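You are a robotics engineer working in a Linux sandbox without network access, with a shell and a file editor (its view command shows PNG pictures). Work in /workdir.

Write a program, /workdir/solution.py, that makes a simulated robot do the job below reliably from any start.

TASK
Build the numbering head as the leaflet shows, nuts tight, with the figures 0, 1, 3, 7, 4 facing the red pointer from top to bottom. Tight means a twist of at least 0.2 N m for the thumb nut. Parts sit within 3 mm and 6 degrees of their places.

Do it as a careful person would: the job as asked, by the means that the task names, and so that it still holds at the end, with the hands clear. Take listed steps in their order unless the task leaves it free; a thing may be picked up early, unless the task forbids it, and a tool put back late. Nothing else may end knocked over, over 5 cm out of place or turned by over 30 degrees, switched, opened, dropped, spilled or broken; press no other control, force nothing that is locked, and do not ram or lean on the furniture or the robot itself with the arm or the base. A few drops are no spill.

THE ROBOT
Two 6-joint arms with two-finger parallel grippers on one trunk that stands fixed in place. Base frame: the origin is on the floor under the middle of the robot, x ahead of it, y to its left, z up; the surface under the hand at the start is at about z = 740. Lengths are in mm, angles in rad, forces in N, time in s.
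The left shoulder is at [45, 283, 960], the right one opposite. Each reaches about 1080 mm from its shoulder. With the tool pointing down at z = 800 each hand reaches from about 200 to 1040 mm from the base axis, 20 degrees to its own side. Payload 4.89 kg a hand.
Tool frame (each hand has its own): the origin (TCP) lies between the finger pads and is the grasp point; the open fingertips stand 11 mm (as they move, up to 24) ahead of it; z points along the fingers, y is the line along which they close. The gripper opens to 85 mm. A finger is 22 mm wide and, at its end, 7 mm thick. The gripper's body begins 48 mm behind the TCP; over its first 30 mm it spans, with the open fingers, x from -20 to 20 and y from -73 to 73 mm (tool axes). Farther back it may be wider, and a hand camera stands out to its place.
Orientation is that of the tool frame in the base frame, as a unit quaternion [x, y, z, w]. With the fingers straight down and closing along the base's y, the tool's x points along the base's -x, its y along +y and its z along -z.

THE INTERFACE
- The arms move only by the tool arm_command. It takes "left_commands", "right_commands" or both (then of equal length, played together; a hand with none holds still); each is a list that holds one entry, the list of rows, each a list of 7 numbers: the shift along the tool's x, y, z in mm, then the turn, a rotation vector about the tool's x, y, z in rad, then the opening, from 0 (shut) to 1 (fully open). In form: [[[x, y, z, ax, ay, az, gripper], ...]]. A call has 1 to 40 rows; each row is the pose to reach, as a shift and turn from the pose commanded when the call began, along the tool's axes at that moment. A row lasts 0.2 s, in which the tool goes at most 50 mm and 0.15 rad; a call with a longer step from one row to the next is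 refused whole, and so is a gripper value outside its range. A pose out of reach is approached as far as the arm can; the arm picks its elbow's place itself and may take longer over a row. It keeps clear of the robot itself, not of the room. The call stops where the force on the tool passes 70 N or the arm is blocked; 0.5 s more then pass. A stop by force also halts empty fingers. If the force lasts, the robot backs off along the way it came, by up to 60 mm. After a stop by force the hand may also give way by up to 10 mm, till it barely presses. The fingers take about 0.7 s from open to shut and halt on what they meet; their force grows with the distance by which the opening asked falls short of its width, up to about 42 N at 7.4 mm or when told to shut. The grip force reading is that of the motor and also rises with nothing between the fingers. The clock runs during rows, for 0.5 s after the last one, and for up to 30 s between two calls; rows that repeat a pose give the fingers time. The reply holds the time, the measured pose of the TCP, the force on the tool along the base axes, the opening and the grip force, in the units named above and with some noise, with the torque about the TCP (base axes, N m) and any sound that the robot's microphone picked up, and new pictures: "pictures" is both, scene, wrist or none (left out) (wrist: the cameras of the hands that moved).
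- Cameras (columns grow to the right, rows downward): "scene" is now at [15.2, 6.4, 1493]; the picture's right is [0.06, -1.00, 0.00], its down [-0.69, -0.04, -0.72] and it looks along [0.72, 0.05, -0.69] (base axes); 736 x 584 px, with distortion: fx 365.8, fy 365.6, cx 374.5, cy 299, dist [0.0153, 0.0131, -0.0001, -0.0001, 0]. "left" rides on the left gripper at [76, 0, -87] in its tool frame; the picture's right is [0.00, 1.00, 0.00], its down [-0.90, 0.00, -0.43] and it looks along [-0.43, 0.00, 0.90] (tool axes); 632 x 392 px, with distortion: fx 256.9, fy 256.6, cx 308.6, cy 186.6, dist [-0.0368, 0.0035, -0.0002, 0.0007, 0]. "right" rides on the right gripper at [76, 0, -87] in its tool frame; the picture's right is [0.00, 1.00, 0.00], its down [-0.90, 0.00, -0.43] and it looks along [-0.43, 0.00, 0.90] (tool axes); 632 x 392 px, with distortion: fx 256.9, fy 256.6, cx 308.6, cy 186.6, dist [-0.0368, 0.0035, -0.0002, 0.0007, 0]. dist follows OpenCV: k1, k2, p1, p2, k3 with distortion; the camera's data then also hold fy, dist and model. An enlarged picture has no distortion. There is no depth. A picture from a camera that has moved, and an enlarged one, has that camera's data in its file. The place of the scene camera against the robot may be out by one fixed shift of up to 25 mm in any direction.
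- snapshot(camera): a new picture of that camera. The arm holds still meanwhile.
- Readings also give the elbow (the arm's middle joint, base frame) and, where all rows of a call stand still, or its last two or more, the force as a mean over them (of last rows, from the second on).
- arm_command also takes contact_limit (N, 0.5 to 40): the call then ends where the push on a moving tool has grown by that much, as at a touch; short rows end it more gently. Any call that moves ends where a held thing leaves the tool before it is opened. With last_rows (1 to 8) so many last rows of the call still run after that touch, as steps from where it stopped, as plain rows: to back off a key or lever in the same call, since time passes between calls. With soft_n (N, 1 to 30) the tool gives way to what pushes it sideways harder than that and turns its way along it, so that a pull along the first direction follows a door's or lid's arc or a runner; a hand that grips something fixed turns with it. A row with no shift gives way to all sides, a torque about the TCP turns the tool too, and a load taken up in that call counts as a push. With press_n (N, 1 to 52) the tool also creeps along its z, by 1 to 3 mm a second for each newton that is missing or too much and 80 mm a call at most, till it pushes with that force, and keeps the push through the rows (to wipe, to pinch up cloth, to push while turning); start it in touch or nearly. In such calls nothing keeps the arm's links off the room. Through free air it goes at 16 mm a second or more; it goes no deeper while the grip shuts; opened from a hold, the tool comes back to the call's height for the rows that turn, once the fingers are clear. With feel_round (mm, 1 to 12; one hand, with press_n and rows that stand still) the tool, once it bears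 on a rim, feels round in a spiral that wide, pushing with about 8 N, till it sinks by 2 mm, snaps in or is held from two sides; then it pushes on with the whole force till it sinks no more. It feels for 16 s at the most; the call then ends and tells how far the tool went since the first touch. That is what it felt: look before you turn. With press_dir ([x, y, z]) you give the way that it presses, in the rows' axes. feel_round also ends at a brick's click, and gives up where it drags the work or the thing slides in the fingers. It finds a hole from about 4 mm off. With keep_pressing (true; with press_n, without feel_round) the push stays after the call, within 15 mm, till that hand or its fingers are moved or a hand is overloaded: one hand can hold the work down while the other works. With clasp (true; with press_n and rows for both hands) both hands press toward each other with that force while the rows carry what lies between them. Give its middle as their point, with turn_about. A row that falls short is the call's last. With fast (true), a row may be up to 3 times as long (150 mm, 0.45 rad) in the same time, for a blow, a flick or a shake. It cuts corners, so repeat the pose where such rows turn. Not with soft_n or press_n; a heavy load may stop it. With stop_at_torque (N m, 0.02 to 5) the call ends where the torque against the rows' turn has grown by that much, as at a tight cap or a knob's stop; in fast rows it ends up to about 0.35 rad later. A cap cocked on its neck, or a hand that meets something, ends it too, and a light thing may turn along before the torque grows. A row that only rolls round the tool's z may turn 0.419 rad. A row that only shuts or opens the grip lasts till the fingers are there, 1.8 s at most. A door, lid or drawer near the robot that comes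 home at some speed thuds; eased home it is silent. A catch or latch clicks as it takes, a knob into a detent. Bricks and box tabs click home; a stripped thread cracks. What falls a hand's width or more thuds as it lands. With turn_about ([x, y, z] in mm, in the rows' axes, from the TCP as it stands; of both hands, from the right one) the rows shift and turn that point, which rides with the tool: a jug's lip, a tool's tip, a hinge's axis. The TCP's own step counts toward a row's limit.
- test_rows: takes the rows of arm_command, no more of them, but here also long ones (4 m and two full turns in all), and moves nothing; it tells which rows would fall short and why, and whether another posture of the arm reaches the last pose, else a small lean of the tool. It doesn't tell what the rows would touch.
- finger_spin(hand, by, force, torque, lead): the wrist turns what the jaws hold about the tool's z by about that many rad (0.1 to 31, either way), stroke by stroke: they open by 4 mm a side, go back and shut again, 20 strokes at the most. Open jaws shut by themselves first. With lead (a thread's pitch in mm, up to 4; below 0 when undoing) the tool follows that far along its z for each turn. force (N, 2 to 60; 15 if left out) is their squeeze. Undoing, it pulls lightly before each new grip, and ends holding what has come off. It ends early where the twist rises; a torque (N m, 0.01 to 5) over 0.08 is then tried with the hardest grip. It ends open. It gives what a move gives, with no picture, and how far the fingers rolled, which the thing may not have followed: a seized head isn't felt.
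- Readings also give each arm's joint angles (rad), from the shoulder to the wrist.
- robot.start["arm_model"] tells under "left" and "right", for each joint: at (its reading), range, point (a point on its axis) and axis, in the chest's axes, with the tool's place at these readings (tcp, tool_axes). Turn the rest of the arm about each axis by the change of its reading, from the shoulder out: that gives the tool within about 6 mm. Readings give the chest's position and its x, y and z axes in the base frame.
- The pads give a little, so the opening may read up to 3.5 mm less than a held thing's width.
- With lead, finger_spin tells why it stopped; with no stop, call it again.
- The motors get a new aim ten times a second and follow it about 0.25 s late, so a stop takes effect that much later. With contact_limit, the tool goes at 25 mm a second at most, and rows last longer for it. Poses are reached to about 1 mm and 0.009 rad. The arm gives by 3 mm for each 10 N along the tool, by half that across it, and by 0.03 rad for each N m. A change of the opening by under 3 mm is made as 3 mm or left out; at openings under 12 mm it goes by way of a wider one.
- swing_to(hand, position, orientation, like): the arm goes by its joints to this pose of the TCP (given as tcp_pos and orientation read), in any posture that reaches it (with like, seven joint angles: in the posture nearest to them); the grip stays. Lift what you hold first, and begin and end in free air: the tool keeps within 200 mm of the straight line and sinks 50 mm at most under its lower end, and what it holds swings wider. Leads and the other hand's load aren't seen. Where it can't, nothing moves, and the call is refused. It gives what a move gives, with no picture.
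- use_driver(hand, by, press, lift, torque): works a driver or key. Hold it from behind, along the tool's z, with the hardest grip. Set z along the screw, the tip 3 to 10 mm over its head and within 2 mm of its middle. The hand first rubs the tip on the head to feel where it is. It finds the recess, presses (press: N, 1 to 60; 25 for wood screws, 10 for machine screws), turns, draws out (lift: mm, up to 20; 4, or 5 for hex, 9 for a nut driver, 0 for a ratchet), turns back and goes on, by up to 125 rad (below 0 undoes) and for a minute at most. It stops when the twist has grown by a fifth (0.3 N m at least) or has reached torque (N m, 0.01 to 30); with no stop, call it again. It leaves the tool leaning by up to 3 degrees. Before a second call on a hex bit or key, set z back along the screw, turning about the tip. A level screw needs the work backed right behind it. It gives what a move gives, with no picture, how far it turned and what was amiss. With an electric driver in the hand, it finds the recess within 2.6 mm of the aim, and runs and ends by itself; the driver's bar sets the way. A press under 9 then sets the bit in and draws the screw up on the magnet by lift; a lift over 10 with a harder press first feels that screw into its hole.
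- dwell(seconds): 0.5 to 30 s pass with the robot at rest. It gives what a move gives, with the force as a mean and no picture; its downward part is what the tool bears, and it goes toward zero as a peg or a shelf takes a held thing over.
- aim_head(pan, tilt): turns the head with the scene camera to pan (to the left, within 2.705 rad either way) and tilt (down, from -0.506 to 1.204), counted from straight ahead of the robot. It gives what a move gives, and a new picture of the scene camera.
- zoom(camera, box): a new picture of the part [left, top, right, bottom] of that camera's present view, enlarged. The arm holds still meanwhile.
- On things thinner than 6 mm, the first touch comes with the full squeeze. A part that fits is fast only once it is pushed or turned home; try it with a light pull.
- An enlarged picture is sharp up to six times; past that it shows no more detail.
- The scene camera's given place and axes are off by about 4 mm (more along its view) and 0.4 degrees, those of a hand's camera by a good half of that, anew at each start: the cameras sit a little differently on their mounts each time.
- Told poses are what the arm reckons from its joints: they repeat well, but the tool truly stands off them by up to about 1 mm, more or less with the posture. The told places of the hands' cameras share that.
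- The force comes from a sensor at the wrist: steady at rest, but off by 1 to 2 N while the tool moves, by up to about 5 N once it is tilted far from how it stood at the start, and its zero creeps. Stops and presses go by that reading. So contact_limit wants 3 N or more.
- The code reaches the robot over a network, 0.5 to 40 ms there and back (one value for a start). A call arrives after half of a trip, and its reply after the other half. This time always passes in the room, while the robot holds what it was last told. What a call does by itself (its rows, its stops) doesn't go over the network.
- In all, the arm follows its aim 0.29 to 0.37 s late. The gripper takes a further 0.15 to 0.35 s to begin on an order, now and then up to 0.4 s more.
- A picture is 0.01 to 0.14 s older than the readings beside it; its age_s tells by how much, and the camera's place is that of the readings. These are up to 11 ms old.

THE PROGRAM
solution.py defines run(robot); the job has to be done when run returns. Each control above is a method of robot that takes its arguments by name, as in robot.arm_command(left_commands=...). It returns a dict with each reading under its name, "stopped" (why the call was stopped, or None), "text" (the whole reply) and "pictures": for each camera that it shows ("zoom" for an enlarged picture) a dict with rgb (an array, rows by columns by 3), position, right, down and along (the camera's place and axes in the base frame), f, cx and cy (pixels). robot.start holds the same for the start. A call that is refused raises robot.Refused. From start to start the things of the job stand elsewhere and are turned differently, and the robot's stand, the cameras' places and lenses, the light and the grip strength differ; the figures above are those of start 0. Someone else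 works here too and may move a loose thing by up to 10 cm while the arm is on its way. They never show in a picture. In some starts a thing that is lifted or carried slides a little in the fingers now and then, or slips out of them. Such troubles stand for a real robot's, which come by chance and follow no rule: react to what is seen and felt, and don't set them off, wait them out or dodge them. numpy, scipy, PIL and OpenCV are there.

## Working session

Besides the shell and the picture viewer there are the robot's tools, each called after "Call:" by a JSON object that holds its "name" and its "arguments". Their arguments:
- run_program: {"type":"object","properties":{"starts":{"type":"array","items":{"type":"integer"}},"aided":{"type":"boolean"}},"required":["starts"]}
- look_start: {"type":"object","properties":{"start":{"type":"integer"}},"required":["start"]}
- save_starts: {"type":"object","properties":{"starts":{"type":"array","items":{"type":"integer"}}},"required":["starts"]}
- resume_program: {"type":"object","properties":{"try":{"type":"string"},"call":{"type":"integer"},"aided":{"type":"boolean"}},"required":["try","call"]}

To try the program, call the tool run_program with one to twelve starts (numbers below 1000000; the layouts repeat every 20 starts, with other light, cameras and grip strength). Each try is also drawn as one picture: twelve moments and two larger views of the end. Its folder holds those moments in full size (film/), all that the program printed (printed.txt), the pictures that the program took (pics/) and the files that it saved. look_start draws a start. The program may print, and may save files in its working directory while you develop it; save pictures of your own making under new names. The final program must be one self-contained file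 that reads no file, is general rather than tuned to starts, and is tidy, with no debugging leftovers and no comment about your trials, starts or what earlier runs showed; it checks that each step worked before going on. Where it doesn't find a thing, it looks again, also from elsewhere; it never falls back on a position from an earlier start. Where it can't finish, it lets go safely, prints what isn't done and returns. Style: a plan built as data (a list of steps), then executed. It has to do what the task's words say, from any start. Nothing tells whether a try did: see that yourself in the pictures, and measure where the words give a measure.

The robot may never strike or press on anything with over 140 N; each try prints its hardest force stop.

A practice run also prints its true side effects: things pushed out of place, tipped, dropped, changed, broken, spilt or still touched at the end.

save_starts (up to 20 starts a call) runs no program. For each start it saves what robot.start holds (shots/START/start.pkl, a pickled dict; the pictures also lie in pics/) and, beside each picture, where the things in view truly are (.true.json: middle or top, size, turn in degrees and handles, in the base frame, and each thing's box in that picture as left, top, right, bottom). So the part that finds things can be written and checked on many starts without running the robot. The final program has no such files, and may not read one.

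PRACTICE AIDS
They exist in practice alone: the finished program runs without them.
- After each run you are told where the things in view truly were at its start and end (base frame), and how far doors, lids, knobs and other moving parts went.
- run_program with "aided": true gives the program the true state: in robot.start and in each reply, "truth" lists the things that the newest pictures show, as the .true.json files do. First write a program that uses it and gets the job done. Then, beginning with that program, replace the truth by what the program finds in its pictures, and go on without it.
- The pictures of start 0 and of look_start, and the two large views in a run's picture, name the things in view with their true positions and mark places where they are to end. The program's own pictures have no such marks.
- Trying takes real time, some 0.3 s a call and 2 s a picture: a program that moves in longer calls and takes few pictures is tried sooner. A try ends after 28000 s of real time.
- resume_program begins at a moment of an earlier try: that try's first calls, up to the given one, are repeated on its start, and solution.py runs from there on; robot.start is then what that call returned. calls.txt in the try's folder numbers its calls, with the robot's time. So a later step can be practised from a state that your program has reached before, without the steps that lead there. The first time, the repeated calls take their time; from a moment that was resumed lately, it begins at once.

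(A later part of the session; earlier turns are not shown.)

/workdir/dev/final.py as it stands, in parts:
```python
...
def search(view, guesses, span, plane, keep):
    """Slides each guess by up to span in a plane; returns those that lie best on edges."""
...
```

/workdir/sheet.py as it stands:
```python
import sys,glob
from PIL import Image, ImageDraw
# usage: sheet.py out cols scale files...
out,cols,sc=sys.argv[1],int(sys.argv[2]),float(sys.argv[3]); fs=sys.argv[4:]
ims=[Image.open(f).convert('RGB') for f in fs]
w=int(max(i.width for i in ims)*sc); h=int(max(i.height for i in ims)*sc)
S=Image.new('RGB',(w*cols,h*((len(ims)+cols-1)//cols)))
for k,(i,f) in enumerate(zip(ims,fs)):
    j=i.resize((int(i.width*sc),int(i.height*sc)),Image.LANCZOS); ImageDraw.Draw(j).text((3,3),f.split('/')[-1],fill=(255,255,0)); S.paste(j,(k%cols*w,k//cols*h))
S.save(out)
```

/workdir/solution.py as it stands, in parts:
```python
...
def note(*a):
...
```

Call:
{"name": "run_program", "arguments": {"starts": [77,79,80,81,82,84,85,86,87,94,98,123]}}

```text
start 77: the program ran to its end; ended at 950 s after 355 calls; force stops 0; side effects: none; picture: runs/046_start77/film.png
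truly, at the start (base frame, mm): numbering head base middle [816.0, 16.0, 805.0], turned -127.0 degrees; spacer ring middle [734.0, -207.0, 758.0], turned -92.0 degrees; figure disc middle [821.0, 160.0, 746.0], turned 30.0 degrees; spacer ring middle [794.0, -209.0, 758.0], turned -92.0 degrees; figure disc middle [690.0, 66.0, 746.0], turned -95.0 degrees; spacer ring middle [854.0, -210.0, 758.0], turned -92.0 degrees; figure disc middle [742.0, 340.0, 746.0], turned 150.0 degrees; spacer ring middle [914.0, -212.0, 758.0], turned -92.0 degrees; figure disc middle [907.0, 422.0, 746.0], turned 113.0 degrees; spacer ring middle [974.0, -213.0, 758.0], turned -92.0 degrees; figure disc middle [770.0, 480.0, 746.0], turned -30.0 degrees; distance sleeve middle [871.0, -119.0, 795.0], turned -75.0 degrees; top cheek middle [776.0, -383.0, 744.0], turned 115.0 degrees; thumb nut middle [925.0, -299.0, 747.0], turned 63.0 degrees; thumb nut middle [840.0, -281.0, 747.0], turned -52.0 degrees
truly, at the end (base frame, mm): numbering head base middle [813.0, 15.0, 805.0], turned -126.0 degrees; spacer ring middle [801.0, 24.0, 760.0], turned -88.0 degrees; figure disc middle [801.0, 23.0, 823.0], turned -162.0 degrees; spacer ring middle [802.0, 23.0, 778.0], turned -97.0 degrees; figure disc middle [801.0, 24.0, 769.0], turned 90.0 degrees; spacer ring middle [801.0, 24.0, 796.0], turned -92.0 degrees; figure disc middle [802.0, 23.0, 787.0], turned -19.0 degrees; figure disc middle [801.0, 23.0, 841.0], turned -126.0 degrees; figure disc middle [801.0, 23.0, 805.0], turned 126.0 degrees; distance sleeve middle [845.0, -9.0, 803.0], turned -65.0 degrees; top cheek middle [823.0, 8.0, 851.0], turned 54.0 degrees; thumb nut middle [801.0, 24.0, 862.0], turned 12.0 degrees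; thumb nut middle [845.0, -8.0, 863.0], turned -68.0 degrees
The numbering head is built and both nuts are tight.

start 79: the program ran to its end; ended at 922 s after 334 calls; force stops 0; side effects: none; picture: runs/046_start79/film.png
truly, at the start (base frame, mm): numbering head base middle [738.0, -29.0, 805.0], turned -102.0 degrees; spacer ring middle [756.0, -310.0, 758.0], turned -88.0 degrees; figure disc middle [870.0, -92.0, 746.0], turned -108.0 degrees; spacer ring middle [816.0, -307.0, 758.0], turned -88.0 degrees; figure disc middle [952.0, 270.0, 746.0], turned -1.0 degrees; spacer ring middle [876.0, -305.0, 758.0], turned -88.0 degrees; figure disc middle [827.0, 191.0, 746.0], turned -80.0 degrees; spacer ring middle [936.0, -302.0, 758.0], turned -88.0 degrees; figure disc middle [872.0, 424.0, 746.0], turned 28.0 degrees; spacer ring middle [996.0, -300.0, 758.0], turned -88.0 degrees; figure disc middle [770.0, 302.0, 746.0], turned -111.0 degrees; distance sleeve middle [876.0, -205.0, 795.0], turned -90.0 degrees; top cheek middle [933.0, -445.0, 744.0], turned 56.0 degrees; thumb nut middle [712.0, -176.0, 747.0], turned -148.0 degrees; thumb nut middle [799.0, -139.0, 747.0], turned 97.0 degrees
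truly, at the end (base frame, mm): numbering head base middle [738.0, -29.0, 805.0], turned -102.0 degrees; spacer ring middle [725.0, -26.0, 760.0], turned -82.0 degrees; figure disc middle [725.0, -27.0, 805.0], turned 149.0 degrees; spacer ring middle [725.0, -26.0, 778.0], turned -88.0 degrees; figure disc middle [725.0, -27.0, 841.0], turned -102.0 degrees; spacer ring middle [725.0, -27.0, 796.0], turned -87.0 degrees; figure disc middle [725.0, -27.0, 787.0], turned 6.0 degrees; figure disc middle [724.0, -26.0, 823.0], turned -138.0 degrees; figure disc middle [725.0, -26.0, 769.0], turned 114.0 degrees; distance sleeve middle [778.0, -37.0, 803.0], turned -93.0 degrees; top cheek middle [751.0, -32.0, 851.0], turned 79.0 degrees; thumb nut middle [777.0, -37.0, 863.0], turned -161.0 degrees; thumb nut middle [725.0, -26.0, 862.0], turned 53.0 degrees
The numbering head is built and both nuts are tight.

start 80: the program ran to its end; ended at 1039 s after 399 calls; force stops 0; side effects: none; picture: runs/046_start80/film.png
truly, at the start (base frame, mm): numbering head base middle [748.0, -120.0, 805.0], turned -82.0 degrees; spacer ring middle [819.0, -249.0, 758.0], turned -87.0 degrees; figure disc middle [658.0, 210.0, 746.0], turned 67.0 degrees; spacer ring middle [879.0, -246.0, 758.0], turned -87.0 degrees; figure disc middle [772.0, 165.0, 746.0], turned 72.0 degrees; spacer ring middle [939.0, -243.0, 758.0], turned -87.0 degrees; figure disc middle [659.0, 300.0, 746.0], turned -170.0 degrees; spacer ring middle [999.0, -239.0, 758.0], turned -87.0 degrees; figure disc middle [718.0, 32.0, 746.0], turned -57.0 degrees; spacer ring middle [1059.0, -236.0, 758.0], turned -87.0 degrees; figure disc middle [699.0, 493.0, 746.0],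 turned -139.0 degrees; distance sleeve middle [863.0, -26.0, 795.0], turned -98.0 degrees; top cheek middle [638.0, 104.0, 744.0], turned 155.0 degrees; thumb nut middle [654.0, -322.0, 747.0], turned -171.0 degrees; thumb nut middle [703.0, -353.0, 747.0], turned -111.0 degrees; spacer board middle [939.0, -243.0, 748.0], turned -87.0 degrees
truly, at the end (base frame, mm): numbering head base middle [748.0, -119.0, 805.0], turned -82.0 degrees; spacer ring middle [735.0, -121.0, 760.0], turned -101.0 degrees; figure disc middle [734.0, -122.0, 769.0], turned 135.0 degrees; spacer ring middle [735.0, -122.0, 778.0], turned -89.0 degrees; figure disc middle [734.0, -122.0, 841.0], turned -82.0 degrees; spacer ring middle [734.0, -121.0, 796.0], turned -97.0 degrees; figure disc middle [734.0, -122.0, 787.0], turned 24.0 degrees; spacer ring middle [735.0, -122.0, 814.0], turned -91.0 degrees; figure disc middle [734.0, -121.0, 823.0], turned -117.0 degrees; figure disc middle [735.0, -122.0, 805.0], turned 170.0 degrees; distance sleeve middle [788.0, -114.0, 803.0], turned -99.0 degrees; top cheek middle [760.0, -117.0, 851.0], turned 98.0 degrees; thumb nut middle [788.0, -114.0, 863.0], turned 178.0 degrees; thumb nut middle [734.0, -121.0, 862.0], turned -152.0 degrees
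put on the disc with figure 7: the figure disc slipped out of the fingers
put on the disc with figure 7: the figure disc isn't where it was
put on the disc with figure 7: the figure disc slipped out of the fingers
put on the top cheek: the top cheek slipped out of the fingers
The numbering head is built and both nuts are tight.

start 81: the program ran to its end; ended at 1072 s after 419 calls; force stops 0; side effects: none; picture: runs/046_start81/film.png
truly, at the start (base frame, mm): numbering head base middle [850.0, -42.0, 805.0], turned -100.0 degrees; spacer ring middle [717.0, -270.0, 758.0], turned -91.0 degrees; figure disc middle [844.0, 90.0, 746.0], turned -28.0 degrees; spacer ring middle [777.0, -271.0, 758.0], turned -91.0 degrees; figure disc middle [727.0, 260.0, 746.0], turned 82.0 degrees; spacer ring middle [837.0, -272.0, 758.0], turned -91.0 degrees; figure disc middle [901.0, 213.0, 746.0], turned 34.0 degrees; spacer ring middle [897.0, -273.0, 758.0], turned -91.0 degrees; figure disc middle [879.0, 300.0, 746.0], turned -143.0 degrees; spacer ring middle [957.0, -274.0, 758.0], turned -91.0 degrees; figure disc middle [844.0, 411.0, 746.0], turned 117.0 degrees; distance sleeve middle [921.0, -158.0, 795.0], turned -96.0 degrees; top cheek middle [819.0, -153.0, 744.0], turned 96.0 degrees; thumb nut middle [1038.0, -416.0, 747.0], turned -56.0 degrees; thumb nut middle [1026.0, -294.0, 747.0], turned -4.0 degrees; spacer board middle [837.0, -272.0, 748.0], turned -91.0 degrees
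truly, at the end (base frame, mm): numbering head base middle [825.0, -54.0, 805.0], turned -92.0 degrees; spacer ring middle [810.0, -53.0, 760.0], turned -91.0 degrees; figure disc middle [810.0, -54.0, 805.0], turned 161.0 degrees; spacer ring middle [811.0, -53.0, 778.0], turned -93.0 degrees; figure disc middle [810.0, -53.0, 769.0], turned 125.0 degrees; spacer ring middle [810.0, -53.0, 796.0], turned -91.0 degrees; figure disc middle [811.0, -54.0, 841.0], turned -91.0 degrees; spacer ring middle [811.0, -53.0, 814.0], turned -90.0 degrees; figure disc middle [811.0, -53.0, 823.0], turned -127.0 degrees; figure disc middle [810.0, -54.0, 787.0], turned 15.0 degrees; distance sleeve middle [864.0, -54.0, 803.0], turned -103.0 degrees; top cheek middle [837.0, -54.0, 851.0], turned 89.0 degrees; thumb nut middle [811.0, -53.0, 862.0], turned -106.0 degrees; thumb nut middle [865.0, -55.0, 863.0], turned -24.0 degrees
put on the disc with figure 4: the figure disc slipped out of the fingers
put on the disc with figure 0: the figure disc slipped out of the fingers
put on the front nut: the thumb nut slipped out of the fingers
put on the front nut: the thumb nut isn't where it was
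The numbering head is built and both nuts are tight.

start 82: the program ran to its end; ended at 873 s after 323 calls; force stops 0; side effects: none; picture: runs/046_start82/film.png
truly, at the start (base frame, mm): numbering head base middle [823.0, -78.0, 805.0], turned -30.0 degrees; spacer ring middle [686.0, -350.0, 758.0], turned -85.0 degrees; figure disc middle [781.0, 153.0, 746.0], turned -11.0 degrees; spacer ring middle [745.0, -344.0, 758.0], turned -85.0 degrees; figure disc middle [736.0, 231.0, 746.0], turned -178.0 degrees; spacer ring middle [805.0, -338.0, 758.0], turned -85.0 degrees; figure disc middle [662.0, -16.0, 746.0], turned -122.0 degrees; spacer ring middle [865.0, -333.0, 758.0], turned -85.0 degrees; figure disc middle [922.0, 231.0, 746.0], turned 163.0 degrees; spacer ring middle [925.0, -327.0, 758.0], turned -85.0 degrees; figure disc middle [811.0, 336.0, 746.0], turned -50.0 degrees; distance sleeve middle [865.0, -220.0, 795.0], turned -99.0 degrees; top cheek middle [659.0, -125.0, 744.0], turned 29.0 degrees; thumb nut middle [785.0, -214.0, 747.0], turned 47.0 degrees; thumb nut middle [782.0, -504.0, 747.0], turned 35.0 degrees; spacer board middle [805.0, -338.0, 748.0], turned -85.0 degrees
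truly, at the end (base frame, mm): numbering head base middle [820.0, -68.0, 805.0], turned -33.0 degrees; spacer ring middle [812.0, -80.0, 760.0], turned -92.0 degrees; figure disc middle [812.0, -80.0, 805.0], turned -141.0 degrees; spacer ring middle [813.0, -80.0, 778.0], turned -64.0 degrees; figure disc middle [812.0, -80.0, 787.0], turned 78.0 degrees; spacer ring middle [812.0, -79.0, 796.0], turned -89.0 degrees; figure disc middle [813.0, -80.0, 769.0], turned -177.0 degrees; spacer ring middle [812.0, -80.0, 814.0], turned -66.0 degrees; figure disc middle [812.0, -80.0, 841.0], turned -33.0 degrees; spacer ring middle [812.0, -80.0, 832.0], turned -89.0 degrees; figure disc middle [812.0, -80.0, 823.0], turned -69.0 degrees; distance sleeve middle [842.0, -35.0, 803.0], turned -111.0 degrees; top cheek middle [827.0, -57.0, 851.0], turned -33.0 degrees; thumb nut middle [812.0, -80.0, 862.0], turned 6.0 degrees; thumb nut middle [842.0, -35.0, 863.0], turned 18.0 degrees
The numbering head is built and both nuts are tight.

start 84: the program ran to its end; ended at 953 s after 350 calls; force stops 0; side effects: none; picture: runs/046_start84/film.png
truly, at the start (base frame, mm): numbering head base middle [790.0, -7.0, 805.0], turned 110.0 degrees; spacer ring middle [787.0, -244.0, 758.0], turned -89.0 degrees; figure disc middle [747.0, 494.0, 746.0], turned -117.0 degrees; spacer ring middle [847.0, -243.0, 758.0], turned -89.0 degrees; figure disc middle [761.0, 338.0, 746.0], turned -179.0 degrees; spacer ring middle [907.0, -242.0, 758.0], turned -89.0 degrees; figure disc middle [718.0, 219.0, 746.0], turned -121.0 degrees; spacer ring middle [967.0, -242.0, 758.0], turned -89.0 degrees; figure disc middle [892.0, 511.0, 746.0], turned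 -24.0 degrees; spacer ring middle [1027.0, -241.0, 758.0], turned -89.0 degrees; figure disc middle [805.0, 262.0, 746.0], turned -135.0 degrees; distance sleeve middle [813.0, -142.0, 795.0], turned -75.0 degrees; top cheek middle [938.0, -335.0, 744.0], turned -62.0 degrees; thumb nut middle [915.0, -117.0, 747.0], turned -91.0 degrees; thumb nut middle [805.0, -342.0, 747.0], turned -10.0 degrees; peg stand middle [813.0, -142.0, 755.0], turned -75.0 degrees
truly, at the end (base frame, mm): numbering head base middle [790.0, -8.0, 805.0], turned 110.0 degrees; spacer ring middle [803.0, -3.0, 760.0], turned -90.0 degrees; figure disc middle [803.0, -3.0, 787.0], turned -141.0 degrees; spacer ring middle [802.0, -3.0, 778.0], turned -89.0 degrees; figure disc middle [803.0, -3.0, 805.0], turned 2.0 degrees; spacer ring middle [802.0, -3.0, 796.0], turned -83.0 degrees; figure disc middle [803.0, -3.0, 769.0], turned -35.0 degrees; figure disc middle [803.0, -3.0, 841.0], turned 110.0 degrees; figure disc middle [803.0, -3.0, 823.0], turned 74.0 degrees; distance sleeve middle [752.0, -21.0, 803.0], turned -68.0 degrees; top cheek middle [777.0, -12.0, 851.0], turned -70.0 degrees; thumb nut middle [803.0, -3.0, 862.0], turned -148.0 degrees; thumb nut middle [752.0, -21.0, 863.0], turned -21.0 degrees
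put on the disc with figure 4: the figure disc isn't where it was
The numbering head is built and both nuts are tight.

start 85: the program ran to its end; ended at 879 s after 325 calls; force stops 0; side effects: none; picture: runs/046_start85/film.png
truly, at the start (base frame, mm): numbering head base middle [748.0, -114.0, 805.0], turned 4.0 degrees; spacer ring middle [687.0, -371.0, 758.0], turned -83.0 degrees; figure disc middle [873.0, -101.0, 746.0], turned -17.0 degrees; spacer ring middle [747.0, -364.0, 758.0], turned -83.0 degrees; figure disc middle [879.0, -8.0, 746.0], turned -95.0 degrees; spacer ring middle [807.0, -358.0, 758.0], turned -83.0 degrees; figure disc middle [808.0, 69.0, 746.0], turned -65.0 degrees; spacer ring middle [866.0, -351.0, 758.0], turned -83.0 degrees; figure disc middle [881.0, 208.0, 746.0], turned -77.0 degrees; spacer ring middle [926.0, -344.0, 758.0], turned -83.0 degrees; figure disc middle [740.0, 242.0, 746.0], turned -46.0 degrees; distance sleeve middle [828.0, -260.0, 795.0], turned -99.0 degrees; top cheek middle [692.0, -242.0, 744.0], turned 143.0 degrees; thumb nut middle [870.0, -528.0, 747.0], turned -100.0 degrees; thumb nut middle [1018.0, -323.0, 747.0], turned -125.0 degrees; spacer board middle [807.0, -358.0, 748.0], turned -83.0 degrees
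truly, at the end (base frame, mm): numbering head base middle [748.0, -114.0, 805.0], turned 4.0 degrees; spacer ring middle [749.0, -128.0, 760.0], turned -129.0 degrees; figure disc middle [749.0, -128.0, 805.0], turned -103.0 degrees; spacer ring middle [749.0, -128.0, 778.0], turned -128.0 degrees; figure disc middle [749.0, -128.0, 823.0], turned -32.0 degrees; spacer ring middle [749.0, -128.0, 796.0], turned -38.0 degrees; figure disc middle [748.0, -128.0, 787.0], turned 111.0 degrees; spacer ring middle [749.0, -128.0, 814.0], turned -129.0 degrees; figure disc middle [749.0, -128.0, 841.0], turned 4.0 degrees; figure disc middle [748.0, -128.0, 769.0], turned -139.0 degrees; distance sleeve middle [745.0, -75.0, 803.0], turned -106.0 degrees; top cheek middle [746.0, -101.0, 851.0], turned -175.0 degrees; thumb nut middle [745.0, -74.0, 863.0], turned -115.0 degrees; thumb nut middle [749.0, -128.0, 862.0], turned -159.0 degrees
The numbering head is built and both nuts are tight.

start 86: the program ran to its end; ended at 903 s after 339 calls; force stops 0; side effects: none; picture: runs/046_start86/film.png
truly, at the start (base frame, mm): numbering head base middle [760.0, -130.0, 805.0], turned 99.0 degrees; spacer ring middle [698.0, -271.0, 758.0], turned -89.0 degrees; figure disc middle [869.0, 34.0, 746.0], turned -90.0 degrees; spacer ring middle [758.0, -270.0, 758.0], turned -89.0 degrees; figure disc middle [785.0, 143.0, 746.0], turned -56.0 degrees; spacer ring middle [818.0, -270.0, 758.0], turned -89.0 degrees; figure disc middle [864.0, 282.0, 746.0], turned 116.0 degrees; spacer ring middle [878.0, -269.0, 758.0], turned -89.0 degrees; figure disc middle [711.0, 313.0, 746.0], turned -112.0 degrees; spacer ring middle [938.0,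 -268.0, 758.0], turned -89.0 degrees; figure disc middle [1016.0, 323.0, 746.0], turned -51.0 degrees; distance sleeve middle [878.0, -101.0, 795.0], turned -94.0 degrees; top cheek middle [769.0, 7.0, 744.0], turned -99.0 degrees; thumb nut middle [640.0, -340.0, 747.0], turned 74.0 degrees; thumb nut middle [801.0, -372.0, 747.0], turned 91.0 degrees; spacer board middle [818.0, -270.0, 748.0], turned -89.0 degrees
truly, at the end (base frame, mm): numbering head base middle [759.0, -130.0, 805.0], turned 99.0 degrees; spacer ring middle [773.0, -128.0, 760.0], turned -95.0 degrees; figure disc middle [773.0, -128.0, 823.0], turned 63.0 degrees; spacer ring middle [773.0, -128.0, 778.0], turned -88.0 degrees; figure disc middle [773.0, -128.0, 787.0], turned -153.0 degrees; spacer ring middle [773.0, -128.0, 796.0], turned -89.0 degrees; figure disc middle [773.0, -128.0, 805.0], turned -9.0 degrees; spacer ring middle [773.0, -128.0, 814.0], turned -90.0 degrees; figure disc middle [773.0, -128.0, 769.0], turned -45.0 degrees; spacer ring middle [773.0, -128.0, 832.0], turned -90.0 degrees; figure disc middle [773.0, -128.0, 841.0], turned 99.0 degrees; distance sleeve middle [720.0, -137.0, 803.0], turned -93.0 degrees; top cheek middle [746.0, -132.0, 851.0], turned -80.0 degrees; thumb nut middle [720.0, -136.0, 863.0], turned 60.0 degrees; thumb nut middle [773.0, -128.0, 862.0], turned 51.0 degrees
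The numbering head is built and both nuts are tight.

start 87: the program ran to its end; ended at 959 s after 350 calls; force stops 0; side effects: none; picture: runs/046_start87/film.png
truly, at the start (base frame, mm): numbering head base middle [821.0, 110.0, 805.0], turned -21.0 degrees; spacer ring middle [774.0, -212.0, 758.0], turned -84.0 degrees; figure disc middle [742.0, 400.0, 746.0], turned 162.0 degrees; spacer ring middle [833.0, -206.0, 758.0], turned -84.0 degrees; figure disc middle [874.0, 404.0, 746.0], turned -93.0 degrees; spacer ring middle [893.0, -200.0, 758.0], turned -84.0 degrees; figure disc middle [812.0, 523.0, 746.0], turned -117.0 degrees; spacer ring middle [953.0, -194.0, 758.0], turned -84.0 degrees; figure disc middle [854.0, 261.0, 746.0], turned -42.0 degrees; spacer ring middle [1012.0, -188.0, 758.0], turned -84.0 degrees; figure disc middle [668.0, 149.0, 746.0], turned 152.0 degrees; distance sleeve middle [874.0, -13.0, 795.0], turned -89.0 degrees; top cheek middle [786.0, -33.0, 744.0], turned 61.0 degrees; thumb nut middle [890.0, -342.0, 747.0], turned 27.0 degrees; thumb nut middle [805.0, -122.0, 747.0], turned 5.0 degrees; spacer board middle [893.0, -200.0, 748.0], turned -84.0 degrees
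truly, at the end (base frame, mm): numbering head base middle [821.0, 110.0, 805.0], turned -21.0 degrees; spacer ring middle [815.0, 97.0, 760.0], turned -61.0 degrees; figure disc middle [815.0, 97.0, 787.0], turned 88.0 degrees; spacer ring middle [815.0, 97.0, 778.0], turned -59.0 degrees; figure disc middle [816.0, 97.0, 841.0], turned -20.0 degrees; spacer ring middle [816.0, 96.0, 796.0], turned -61.0 degrees; figure disc middle [816.0, 97.0, 805.0], turned -128.0 degrees; figure disc middle [816.0, 96.0, 823.0], turned -57.0 degrees; figure disc middle [816.0, 96.0, 769.0], turned -165.0 degrees; distance sleeve middle [834.0, 147.0, 803.0], turned -99.0 degrees; top cheek middle [826.0, 122.0, 851.0], turned 159.0 degrees; thumb nut middle [816.0, 97.0, 862.0], turned -31.0 degrees; thumb nut middle [835.0, 147.0, 863.0], turned -11.0 degrees
put on the disc with figure 7: the figure disc isn't where it was
The numbering head is built and both nuts are tight.

start 94: the program ran to its end; ended at 928 s after 336 calls; force stops 0; side effects: none; picture: runs/046_start94/film.png
truly, at the start (base frame, mm): numbering head base middle [741.0, 33.0, 805.0], turned 122.0 degrees; spacer ring middle [806.0, -134.0, 758.0], turned -91.0 degrees; figure disc middle [667.0, 213.0, 746.0], turned 42.0 degrees; spacer ring middle [866.0, -135.0, 758.0], turned -91.0 degrees; figure disc middle [698.0, 296.0, 746.0], turned 29.0 degrees; spacer ring middle [926.0, -136.0, 758.0], turned -91.0 degrees; figure disc middle [864.0, 227.0, 746.0], turned -25.0 degrees; spacer ring middle [985.0, -137.0, 758.0], turned -91.0 degrees; figure disc middle [778.0, 249.0, 746.0], turned -171.0 degrees; spacer ring middle [1045.0, -138.0, 758.0], turned -91.0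 degrees; figure disc middle [685.0, 599.0, 746.0], turned -45.0 degrees; distance sleeve middle [885.0, -14.0, 795.0], turned -95.0 degrees; top cheek middle [843.0, -282.0, 744.0], turned 21.0 degrees; thumb nut middle [902.0, 64.0, 747.0], turned -23.0 degrees; thumb nut middle [599.0, -59.0, 747.0], turned 4.0 degrees; spacer board middle [926.0, -136.0, 748.0], turned -91.0 degrees
truly, at the end (base frame, mm): numbering head base middle [741.0, 33.0, 805.0], turned 121.0 degrees; spacer ring middle [753.0, 40.0, 760.0], turned -90.0 degrees; figure disc middle [753.0, 40.0, 769.0], turned -21.0 degrees; spacer ring middle [753.0, 40.0, 778.0], turned -104.0 degrees; figure disc middle [753.0, 40.0, 805.0], turned 13.0 degrees; spacer ring middle [753.0, 40.0, 796.0], turned -91.0 degrees; figure disc middle [753.0, 40.0, 841.0], turned 121.0 degrees; figure disc middle [753.0, 40.0, 823.0], turned 86.0 degrees; figure disc middle [753.0, 41.0, 787.0], turned -132.0 degrees; distance sleeve middle [707.0, 12.0, 803.0], turned -86.0 degrees; top cheek middle [730.0, 26.0, 851.0], turned 122.0 degrees; thumb nut middle [753.0, 40.0, 862.0], turned -98.0 degrees; thumb nut middle [707.0, 12.0, 863.0], turned -9.0 degrees
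The numbering head is built and both nuts are tight.

start 98: the program ran to its end; ended at 918 s after 347 calls; force stops 0; side effects: none; picture: runs/046_start98/film.png
truly, at the start (base frame, mm): numbering head base middle [782.0, -159.0, 805.0], turned -86.0 degrees; spacer ring middle [703.0, -295.0, 758.0], turned -91.0 degrees; figure disc middle [867.0, 142.0, 746.0], turned 47.0 degrees; spacer ring middle [763.0, -297.0, 758.0], turned -91.0 degrees; figure disc middle [893.0, -30.0, 746.0], turned -74.0 degrees; spacer ring middle [823.0, -298.0, 758.0], turned -91.0 degrees; figure disc middle [768.0, 325.0, 746.0], turned -133.0 degrees; spacer ring middle [883.0, -300.0, 758.0], turned -91.0 degrees; figure disc middle [851.0, 236.0, 746.0], turned -101.0 degrees; spacer ring middle [943.0, -301.0, 758.0], turned -91.0 degrees; distance sleeve middle [933.0, -196.0, 795.0], turned -78.0 degrees; top cheek middle [927.0, -127.0, 744.0], turned 104.0 degrees; thumb nut middle [911.0, -465.0, 747.0], turned 114.0 degrees; thumb nut middle [709.0, -466.0, 747.0], turned 180.0 degrees
truly, at the end (base frame, mm): numbering head base middle [782.0, -159.0, 805.0], turned -86.0 degrees; spacer ring middle [768.0, -160.0, 760.0], turned -91.0 degrees; figure disc middle [768.0, -160.0, 805.0], turned 167.0 degrees; spacer ring middle [768.0, -160.0, 778.0], turned -91.0 degrees; figure disc middle [768.0, -160.0, 823.0], turned -121.0 degrees; spacer ring middle [768.0, -160.0, 796.0], turned -91.0 degrees; figure disc middle [768.0, -160.0, 769.0], turned 131.0 degrees; figure disc middle [768.0, -160.0, 787.0], turned 22.0 degrees; figure disc middle [768.0, -160.0, 841.0], turned -85.0 degrees; top cheek middle [796.0, -158.0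, 851.0], turned 95.0 degrees; thumb nut middle [768.0, -160.0, 862.0], turned 70.0 degrees; thumb nut middle [822.0, -156.0, 863.0], turned 162.0 degrees
put on the disc with figure 1: the figure disc isn't where it was
The numbering head is built and both nuts are tight.

start 123: the program ran to its end; ended at 1108 s after 439 calls; force stops 0; side effects: none; picture: runs/046_start123/film.png
truly, at the start (base frame, mm): numbering head base middle [900.0, 110.0, 805.0], turned 93.0 degrees; spacer ring middle [776.0, -177.0, 758.0], turned -112.0 degrees; figure disc middle [856.0, -49.0, 746.0], turned -83.0 degrees; spacer ring middle [832.0, -199.0, 758.0], turned -112.0 degrees; figure disc middle [831.0, 489.0, 746.0], turned 41.0 degrees; spacer ring middle [887.0, -221.0, 758.0], turned -112.0 degrees; figure disc middle [855.0, 243.0, 746.0], turned 35.0 degrees; spacer ring middle [943.0, -244.0, 758.0], turned -112.0 degrees; figure disc middle [868.0, 378.0, 746.0], turned 100.0 degrees; spacer ring middle [999.0, -266.0, 758.0], turned -112.0 degrees; figure disc middle [984.0, 448.0, 746.0], turned -87.0 degrees; distance sleeve middle [949.0, -85.0, 795.0], turned -98.0 degrees; top cheek middle [717.0, 88.0, 744.0], turned -151.0 degrees; thumb nut middle [828.0, -359.0, 747.0], turned -147.0 degrees; thumb nut middle [764.0, -102.0, 747.0], turned -109.0 degrees; spacer board middle [887.0, -221.0, 748.0], turned -112.0 degrees
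truly, at the end (base frame, mm): numbering head base middle [879.0, 116.0, 805.0], turned 86.0 degrees; spacer ring middle [893.0, 115.0, 760.0], turned -112.0 degrees; figure disc middle [894.0, 115.0, 805.0], turned -22.0 degrees; spacer ring middle [893.0, 115.0, 778.0], turned -111.0 degrees; figure disc middle [894.0, 115.0, 769.0], turned -58.0 degrees; spacer ring middle [893.0, 115.0, 796.0], turned -88.0 degrees; figure disc middle [894.0, 115.0, 787.0], turned -165.0 degrees; spacer ring middle [894.0, 115.0, 814.0], turned -84.0 degrees; figure disc middle [893.0, 115.0, 823.0], turned 51.0 degrees; figure disc middle [894.0, 115.0, 841.0], turned 86.0 degrees; distance sleeve middle [839.0, 119.0, 803.0], turned -99.0 degrees; top cheek middle [866.0, 117.0, 851.0], turned -93.0 degrees; thumb nut middle [893.0, 115.0, 862.0], turned -168.0 degrees; thumb nut middle [840.0, 119.0, 863.0], turned -121.0 degrees
put on the ring under figure 0: the spacer ring isn't between the pads
put on the ring under figure 0: the spacer ring isn't where it was
The numbering head is built and both nuts are tight.
```

```bash
cd /workdir && cp dev/final.py solution.py; grep -B9 -A16 "between the pads" runs/046_start123/log.txt | cut -c1-210; python3 - <<'E'
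import glob,re,collections,numpy as np
Q=collections.defaultdict(list)
for f in sorted(glob.glob('runs/046*/log.txt')):
    for l in open(f):
        w=l.split()
        if len(w)<4: continue
        if w[2] in('part','held','seat','base'):
            m=re.search(r'(\w+)\[[^\]]*\] y\S+ a\[[^\]]*\] (\d\.\d+)',l)
            if m: Q[w[2],m[1]].append((float(m[2]),f[14:-8],w[0]))
        if w[2] in('felt','stopped','SOUND','rest','drag'): Q[w[2],' '.join(w[3:8]) if w[2]=='stopped' else ''].append((0,f[14:-8],w[0]))
for k,v in sorted(Q.items()): v.sort(); print(k,len(v),v[:4] if v[0][0] else collections.Counter(x[1] for x in v).most_common(12))
E
```

```text
199 t381 seat disc[893.83 115.08 823.97] y-39.3 a[-0.2  0. ] 0.70 disc[893.72 114.92 823.5 ] y-39.8 a[0. 0.]
199 t381 read 0.73771346 0.3071675 0.4119188
199 t381 STEP put on the ring under figure 0
199 t381 grasp right [ 997.74 -269.69  783.76    0.66    0.47] 44 True 
205 t398 part ring[ 997.91 -267.29  758.5 ] y-22.4 a[0. 0.] 0.90
205 t398 grasp right [ 997.03 -267.97  783.76    0.66    0.47] 44 True 
207 t400 part ring[ 997.95 -267.04  758.5 ] y-23.0 a[0. 0.] 0.92
207 t400 grasp right [ 997.06 -267.71  783.76    0.65    0.47] 44 True 
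209 t404 grip [ 0.14 -0.59  2.44] 0.00 [-1.6, 0.1, 3.6]
211 t407 TROUBLE the spacer ring isn't between the pads
217 t415 base base[880.48 115.11 749.24] y-4.2 a[-0.   0.2] 0.76
217 t415 survey base[880.48 115.11 749.24] y-4.2 a[-0.   0.2] leaflet[1068.81  190.    872.16] y0.0 a[-50.8   0. ] board[ 887.81 -222.41  744.  ] y-22.1 a[0. 0.] disc[983.89 448.12 746.5 ] y1.0 a[0. 0.] nut[ 76
217 t415 newcomers
221 t427 base base[879.72 117.07 748.9 ] y-3.8 a[-0.1 -0.3] 0.74
222 t427 seat ring[892.92 115.15 832.86] y-3.5 a[0.1 0.3] 0.23 ring[893.58 115.5  832.5 ] y-3.8 a[0. 0.]
223 t427 seat ring[892.66 114.94 832.71] y-3.5 a[-0.2 -0.4] 0.24 ring[893.58 115.5  832.5 ] y-3.8 a[0. 0.]
225 t431 base base[880.02 115.46 748.94] y-4.0 a[-0.2  0.2] 0.72
226 t431 seat ring[893.67 115.56 832.66] y-3.6 a[0.1 0.4] 0.22 ring[893.62 114.95 832.5 ] y-4.0 a[0. 0.]
227 t431 seat ring[892.78 114.42 847.73] y-3.7 a[-0.1 -0.2] 0.27 ring[893.62 114.95 832.5 ] y-4.0 a[0. 0.]
228 t431 base base[880.01 115.43 748.97] y-4.0 a[-0.2  0.2] 0.73
229 t431 seat disc[893.61 114.98 823.71] y-39.4 a[-0.3  0.2] 0.71 disc[893.61 114.92 823.5 ] y-40.0 a[0. 0.]
229 t431 read 0.751683 0.25269622 0.40333402
235 t439 base base[880.58 115.12 749.2 ] y-4.2 a[-0.   0.2] 0.76
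235 t439 survey base[880.58 115.12 749.2 ] y-4.2 a[-0.   0.2] leaflet[1068.81  190.    872.16] y0.0 a[-50.8   0. ] board[ 887.81 -222.41  744.  ] y-22.1 a[0. 0.] disc[983.92 448.1  746.5 ] y1.2 a[0. 0.] nut[ 76
235 t439 newcomers
238 t450 part nut[ 764.2 -102.9  747. ] y-1.1 a[0. 0.] 0.90
('base', 'base') 538 [(0.61, '123', '384'), (0.62, '94', '323'), (0.63, '81', '373'), (0.64, '81', '385')]
('drag', '') 1 [('123', 1)]
('felt', '') 13 [('79', 2), ('81', 2), ('85', 2), ('87', 2), ('77', 1), ('80', 1), ('82', 1), ('86', 1), ('94', 1)]
('held', 'cheek') 12 [(0.73, '81', '322'), (0.73, '82', '252'), (0.73, '94', '265'), (0.74, '86', '271')]
('held', 'disc') 60 [(0.71, '123', '107'), (0.73, '86', '229'), (0.74, '123', '313'), (0.75, '123', '192')]
('held', 'nut') 24 [(0.57, '85', '274'), (0.59, '87', '297'), (0.6, '81', '397'), (0.62, '94', '283')]
('held', 'ring') 60 [(0.7, '82', '75'), (0.72, '123', '51'), (0.72, '86', '157'), (0.73, '77', '52')]
('held', 'sleeve') 12 [(0.68, '87', '257'), (0.73, '77', '259'), (0.75, '98', '260'), (0.78, '81', '301')]
('part', 'cheek') 26 [(0.72, '123', '351'), (0.73, '98', '274'), (0.75, '123', '349'), (0.75, '87', '271')]
('part', 'disc') 140 [(0.05, '98', '179'), (0.07, '80', '108'), (0.08, '84', '51'), (0.09, '87', '91')]
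('part', 'nut') 54 [(0.05, '81', '379'), (0.63, '81', '390'), (0.64, '81', '388'), (0.67, '80', '372')]
('part', 'ring') 127 [('123', 16), ('84', 11), ('79', 10), ('85', 10), ('86', 10), ('94', 10), ('81', 10), ('98', 10), ('77', 10), ('80', 10), ('82', 10), ('87', 10)]
('part', 'sleeve') 24 [(0.89, '77', '253'), (0.89, '87', '251'), (0.9, '94', '236'), (0.91, '77', '251')]
('rest', '') 2 [('123', 1), ('86', 1)]
('seat', 'cheek') 13 [(0.58, '86', '278'), (0.6, '86', '279'), (0.62, '84', '289'), (0.63, '82', '259')]
('seat', 'disc') 83 [(0.57, '87', '101'), (0.59, '81', '265'), (0.62, '81', '266'), (0.63, '80', '103')]
('seat', 'nut') 95 [(0.19, '80', '389'), (0.19, '86', '300'), (0.2, '82', '312'), (0.2, '98', '308')]
('seat', 'ring') 66 [(0.22, '123', '226'), (0.23, '123', '222'), (0.24, '123', '223'), (0.27, '123', '227')]
('seat', 'sleeve') 12 [(0.64, '81', '309'), (0.66, '77', '267'), (0.68, '98', '267'), (0.72, '86', '258')]
('stopped', 'arm_command stopped in row 1') 6 [('79', 2), ('80', 1), ('81', 1), ('85', 1), ('94', 1)]
('stopped', 'arm_command stopped in row 14') 1 [('80', 1)]
('stopped', 'arm_command stopped in row 2') 28 [('87', 4), ('77', 3), ('81', 3), ('85', 3), ('86', 3), ('123', 2), ('79', 2), ('80', 2), ('84', 2), ('98', 2), ('82', 1), ('94', 1)]
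('stopped', 'arm_command stopped in row 3') 2 [('79', 1), ('94', 1)]
('stopped', 'arm_command stopped in row 4') 3 [('80', 1), ('81', 1), ('94', 1)]
('stopped', 'arm_command stopped in row 5') 3 [('81', 2), ('79', 1)]
('stopped', 'arm_command stopped in row 6') 2 [('79', 1), ('80', 1)]
('stopped', 'finger_spin the twist at the') 24 [('123', 2), ('77', 2), ('79', 2), ('80', 2), ('81', 2), ('82', 2), ('84', 2), ('85', 2), ('86', 2), ('87', 2), ('94', 2), ('98', 2)]
```

```bash
cd /workdir && awk '$1>=238 && $1<=310' runs/046_start123/log.txt | grep -v " base base\| read " | cut -c1-170; grep -h " grip " runs/046*/log.txt | python3 -c "
import sys,re,numpy as np
R=np.array([[float(x) for x in re.findall(r'-?\d+\.\d*',l.split('grip')[1])] for l in sys.stdin]); print(R.shape); print(np.percentile(R,[0,1,5,50,95,99,100],axis=0).round(1))"; python3 sheet.py /tmp/s.png 3 0.6 runs/046_start123/fit_207_part.jpg $(ls runs/046_start123/fit_2[4-9]*_part.jpg | head -5)
```

```text
238 t450 part nut[ 764.2 -102.9  747. ] y-1.1 a[0. 0.] 0.90
240 t453 part nut[ 828.53 -360.36  747.  ] y-0.9 a[0. 0.] 0.88
242 t456 plain ring[ 995.9  -250.57  751.75] y-0.8 a[-0.1  0.4] 0.36 any ring[ 994.18 -250.62  755.18] y102.7 a[ 9.3 23.8] 0.86
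242 t456 part ring[ 993.71 -250.66  756.03] y102.7 a[ 9.3 23.8] 0.82
244 t461 part ring[ 994.15 -250.76  756.04] y102.8 a[ 9.3 23.8] 0.86
244 t461 drag right [ 991.56 -256.97  790.48    0.52    0.45] [22.5  38.97  0.  ]
248 t474 drawn [ 22.34  38.57 -20.58] [0.3, 1.2, 1.8]
252 t480 part ring[1007.1  -229.92  747.72] y101.8 a[ 8.8 22.4] 0.85
252 t480 grasp right [1006.08 -232.53  767.76    1.2     0.47] 44 False 
255 t487 plain ring[1000.79 -236.23  747.72] y101.8 a[ 8.8 22.4] 0.00 any ring[1001.07 -235.95  742.5 ] y0.0 a[0. 0.] 0.00
255 t487 part ring[1000.79 -236.23  747.72] y101.8 a[ 8.8 22.4] 0.00
255 t487 TROUBLE the spacer ring isn't where it was
261 t496 survey base[880.52 115.11 749.22] y-4.2 a[-0.   0.2] leaflet[1068.81  190.    872.16] y0.0 a[-50.8   0. ] board[ 887.81 -222.41  744.  ] y-22.1 a[0. 0.] disc[983
261 t496 newcomers [1066. -214.    0.]
265 t506 seat disc[893.66 115.42 823.7 ] y-39.5 a[-0.1 -0.1] 0.66 disc[893.9 115.3 823.5] y-39.8 a[0. 0.]
265 t506 grasp right [1074.27 -219.07  767.3     0.4     0.63] 44 True 
270 t521 part ring[1078.02 -215.84  742.5 ] y-21.9 a[0. 0.] 0.91
270 t521 grasp right [1073.38 -217.82  767.3     0.4     0.63] 44 True 
272 t523 part ring[1078.19 -215.61  742.5 ] y-21.8 a[0. 0.] 0.90
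272 t523 grasp right [1073.56 -217.59  767.3     0.4     0.63] 44 True 
274 t526 grip [-0.36 -0.31 -0.2 ] 23.90 [0.2, 1.6, 0.2]
278 t533 held ring[ 9.56 -0.19 23.5 ] y-128.6 a[-33.7  -0.1] 0.88 ring[10.08  0.   23.1 ] y-128.6 a[-33.8  -0. ]
280 t535 over [-0.4  -0.04 44.47]
281 t538 lowered 831.97 [-0.1  -0.24  1.97] [-0.8, 1.3, 0.7]
285 t540 seat ring[893.42 113.81 832.31] y-3.7 a[-0.2 -0.1] 0.80 ring[893.29 113.99 832.5 ] y-3.9 a[0. 0.]
285 t540 STEP put on the disc with figure 0
285 t540 grasp left [984.96 447.8  764.6   -0.3    0.16] 64.80 True 
291 t558 part disc[983.82 448.42 746.96] y-176.6 a[0. 0.] 0.87
291 t558 grasp left [984.95 448.13 764.6   -0.25   0.16] 64.80 False 
293 t560 part disc[984.16 448.24 746.62] y-176.5 a[0. 0.] 0.93
293 t560 grasp left [985.23 447.96 764.6   -0.25   0.16] 64.80 False 
295 t564 grip [-1.03  0.04  0.9 ] 46.80 [0.2, -0.8, 1.9]
296 t566 rest [786.1  -12.03 765.42  -0.26   0.16]
301 t578 grasp left [786.09 -12.11 763.14  -0.88   0.  ] 64.80 True 
304 t582 part disc[785.7  -12.17 746.9 ] y-176.5 a[0. 0.] 0.80
304 t582 grasp left [785.7  -12.17 763.14  -0.88   0.  ] 64.80 True 
306 t584 part disc[785.35 -11.95 746.87] y-176.5 a[0. 0.] 0.85
306 t584 grasp left [785.35 -11.95 763.14  -0.88   0.  ] 64.80 True 
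308 t587 grip [ 0.15 -0.45  0.36] 46.80 [0.4, -0.8, 0.0]
(181, 7)
[[-1.  -0.9 -0.9  0.  -2.4 -2.4 -1.8]
 [-0.8 -0.8 -0.8  9.7 -2.  -1.8 -1. ]
 [-0.6 -0.6 -0.6 17.6 -1.2 -0.9 -0.4]
 [ 0.   0.   0.1 26.   0.1  0.   0.4]
 [ 0.6  0.6  0.8 46.9  0.9  0.8  2.3]
 [ 0.8  0.8  1.1 46.9  1.4  1.4  3.6]
 [ 1.   0.8  2.4 46.9  1.8  2.6  3.9]]
```

View /tmp/s.png

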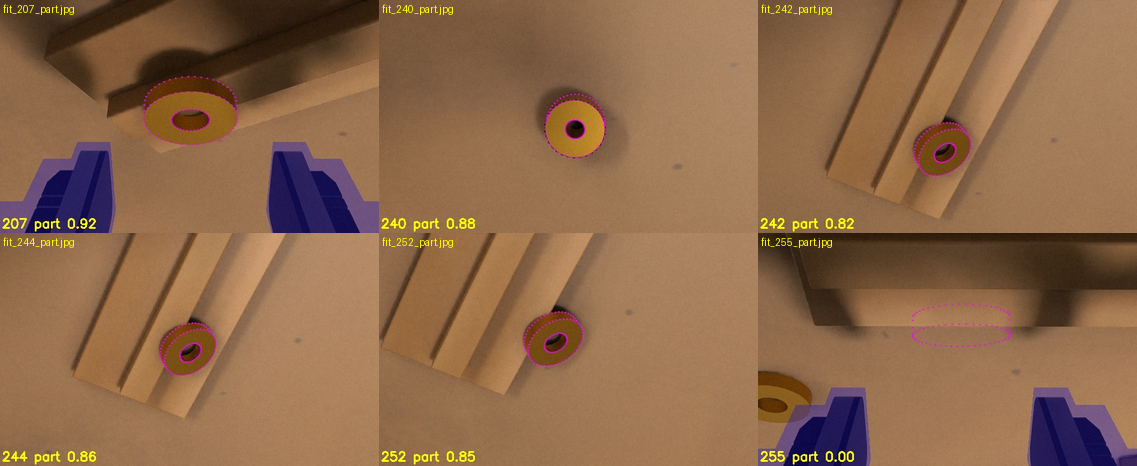

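```bash
cd /workdir && cp dev/final.py solution.py && cp solution.py runs/final_047.py && md5sum solution.py && grep -c "note(" solution.py
```

```text
375f021579604874da79daa6f5a3d08e  solution.py
0
```

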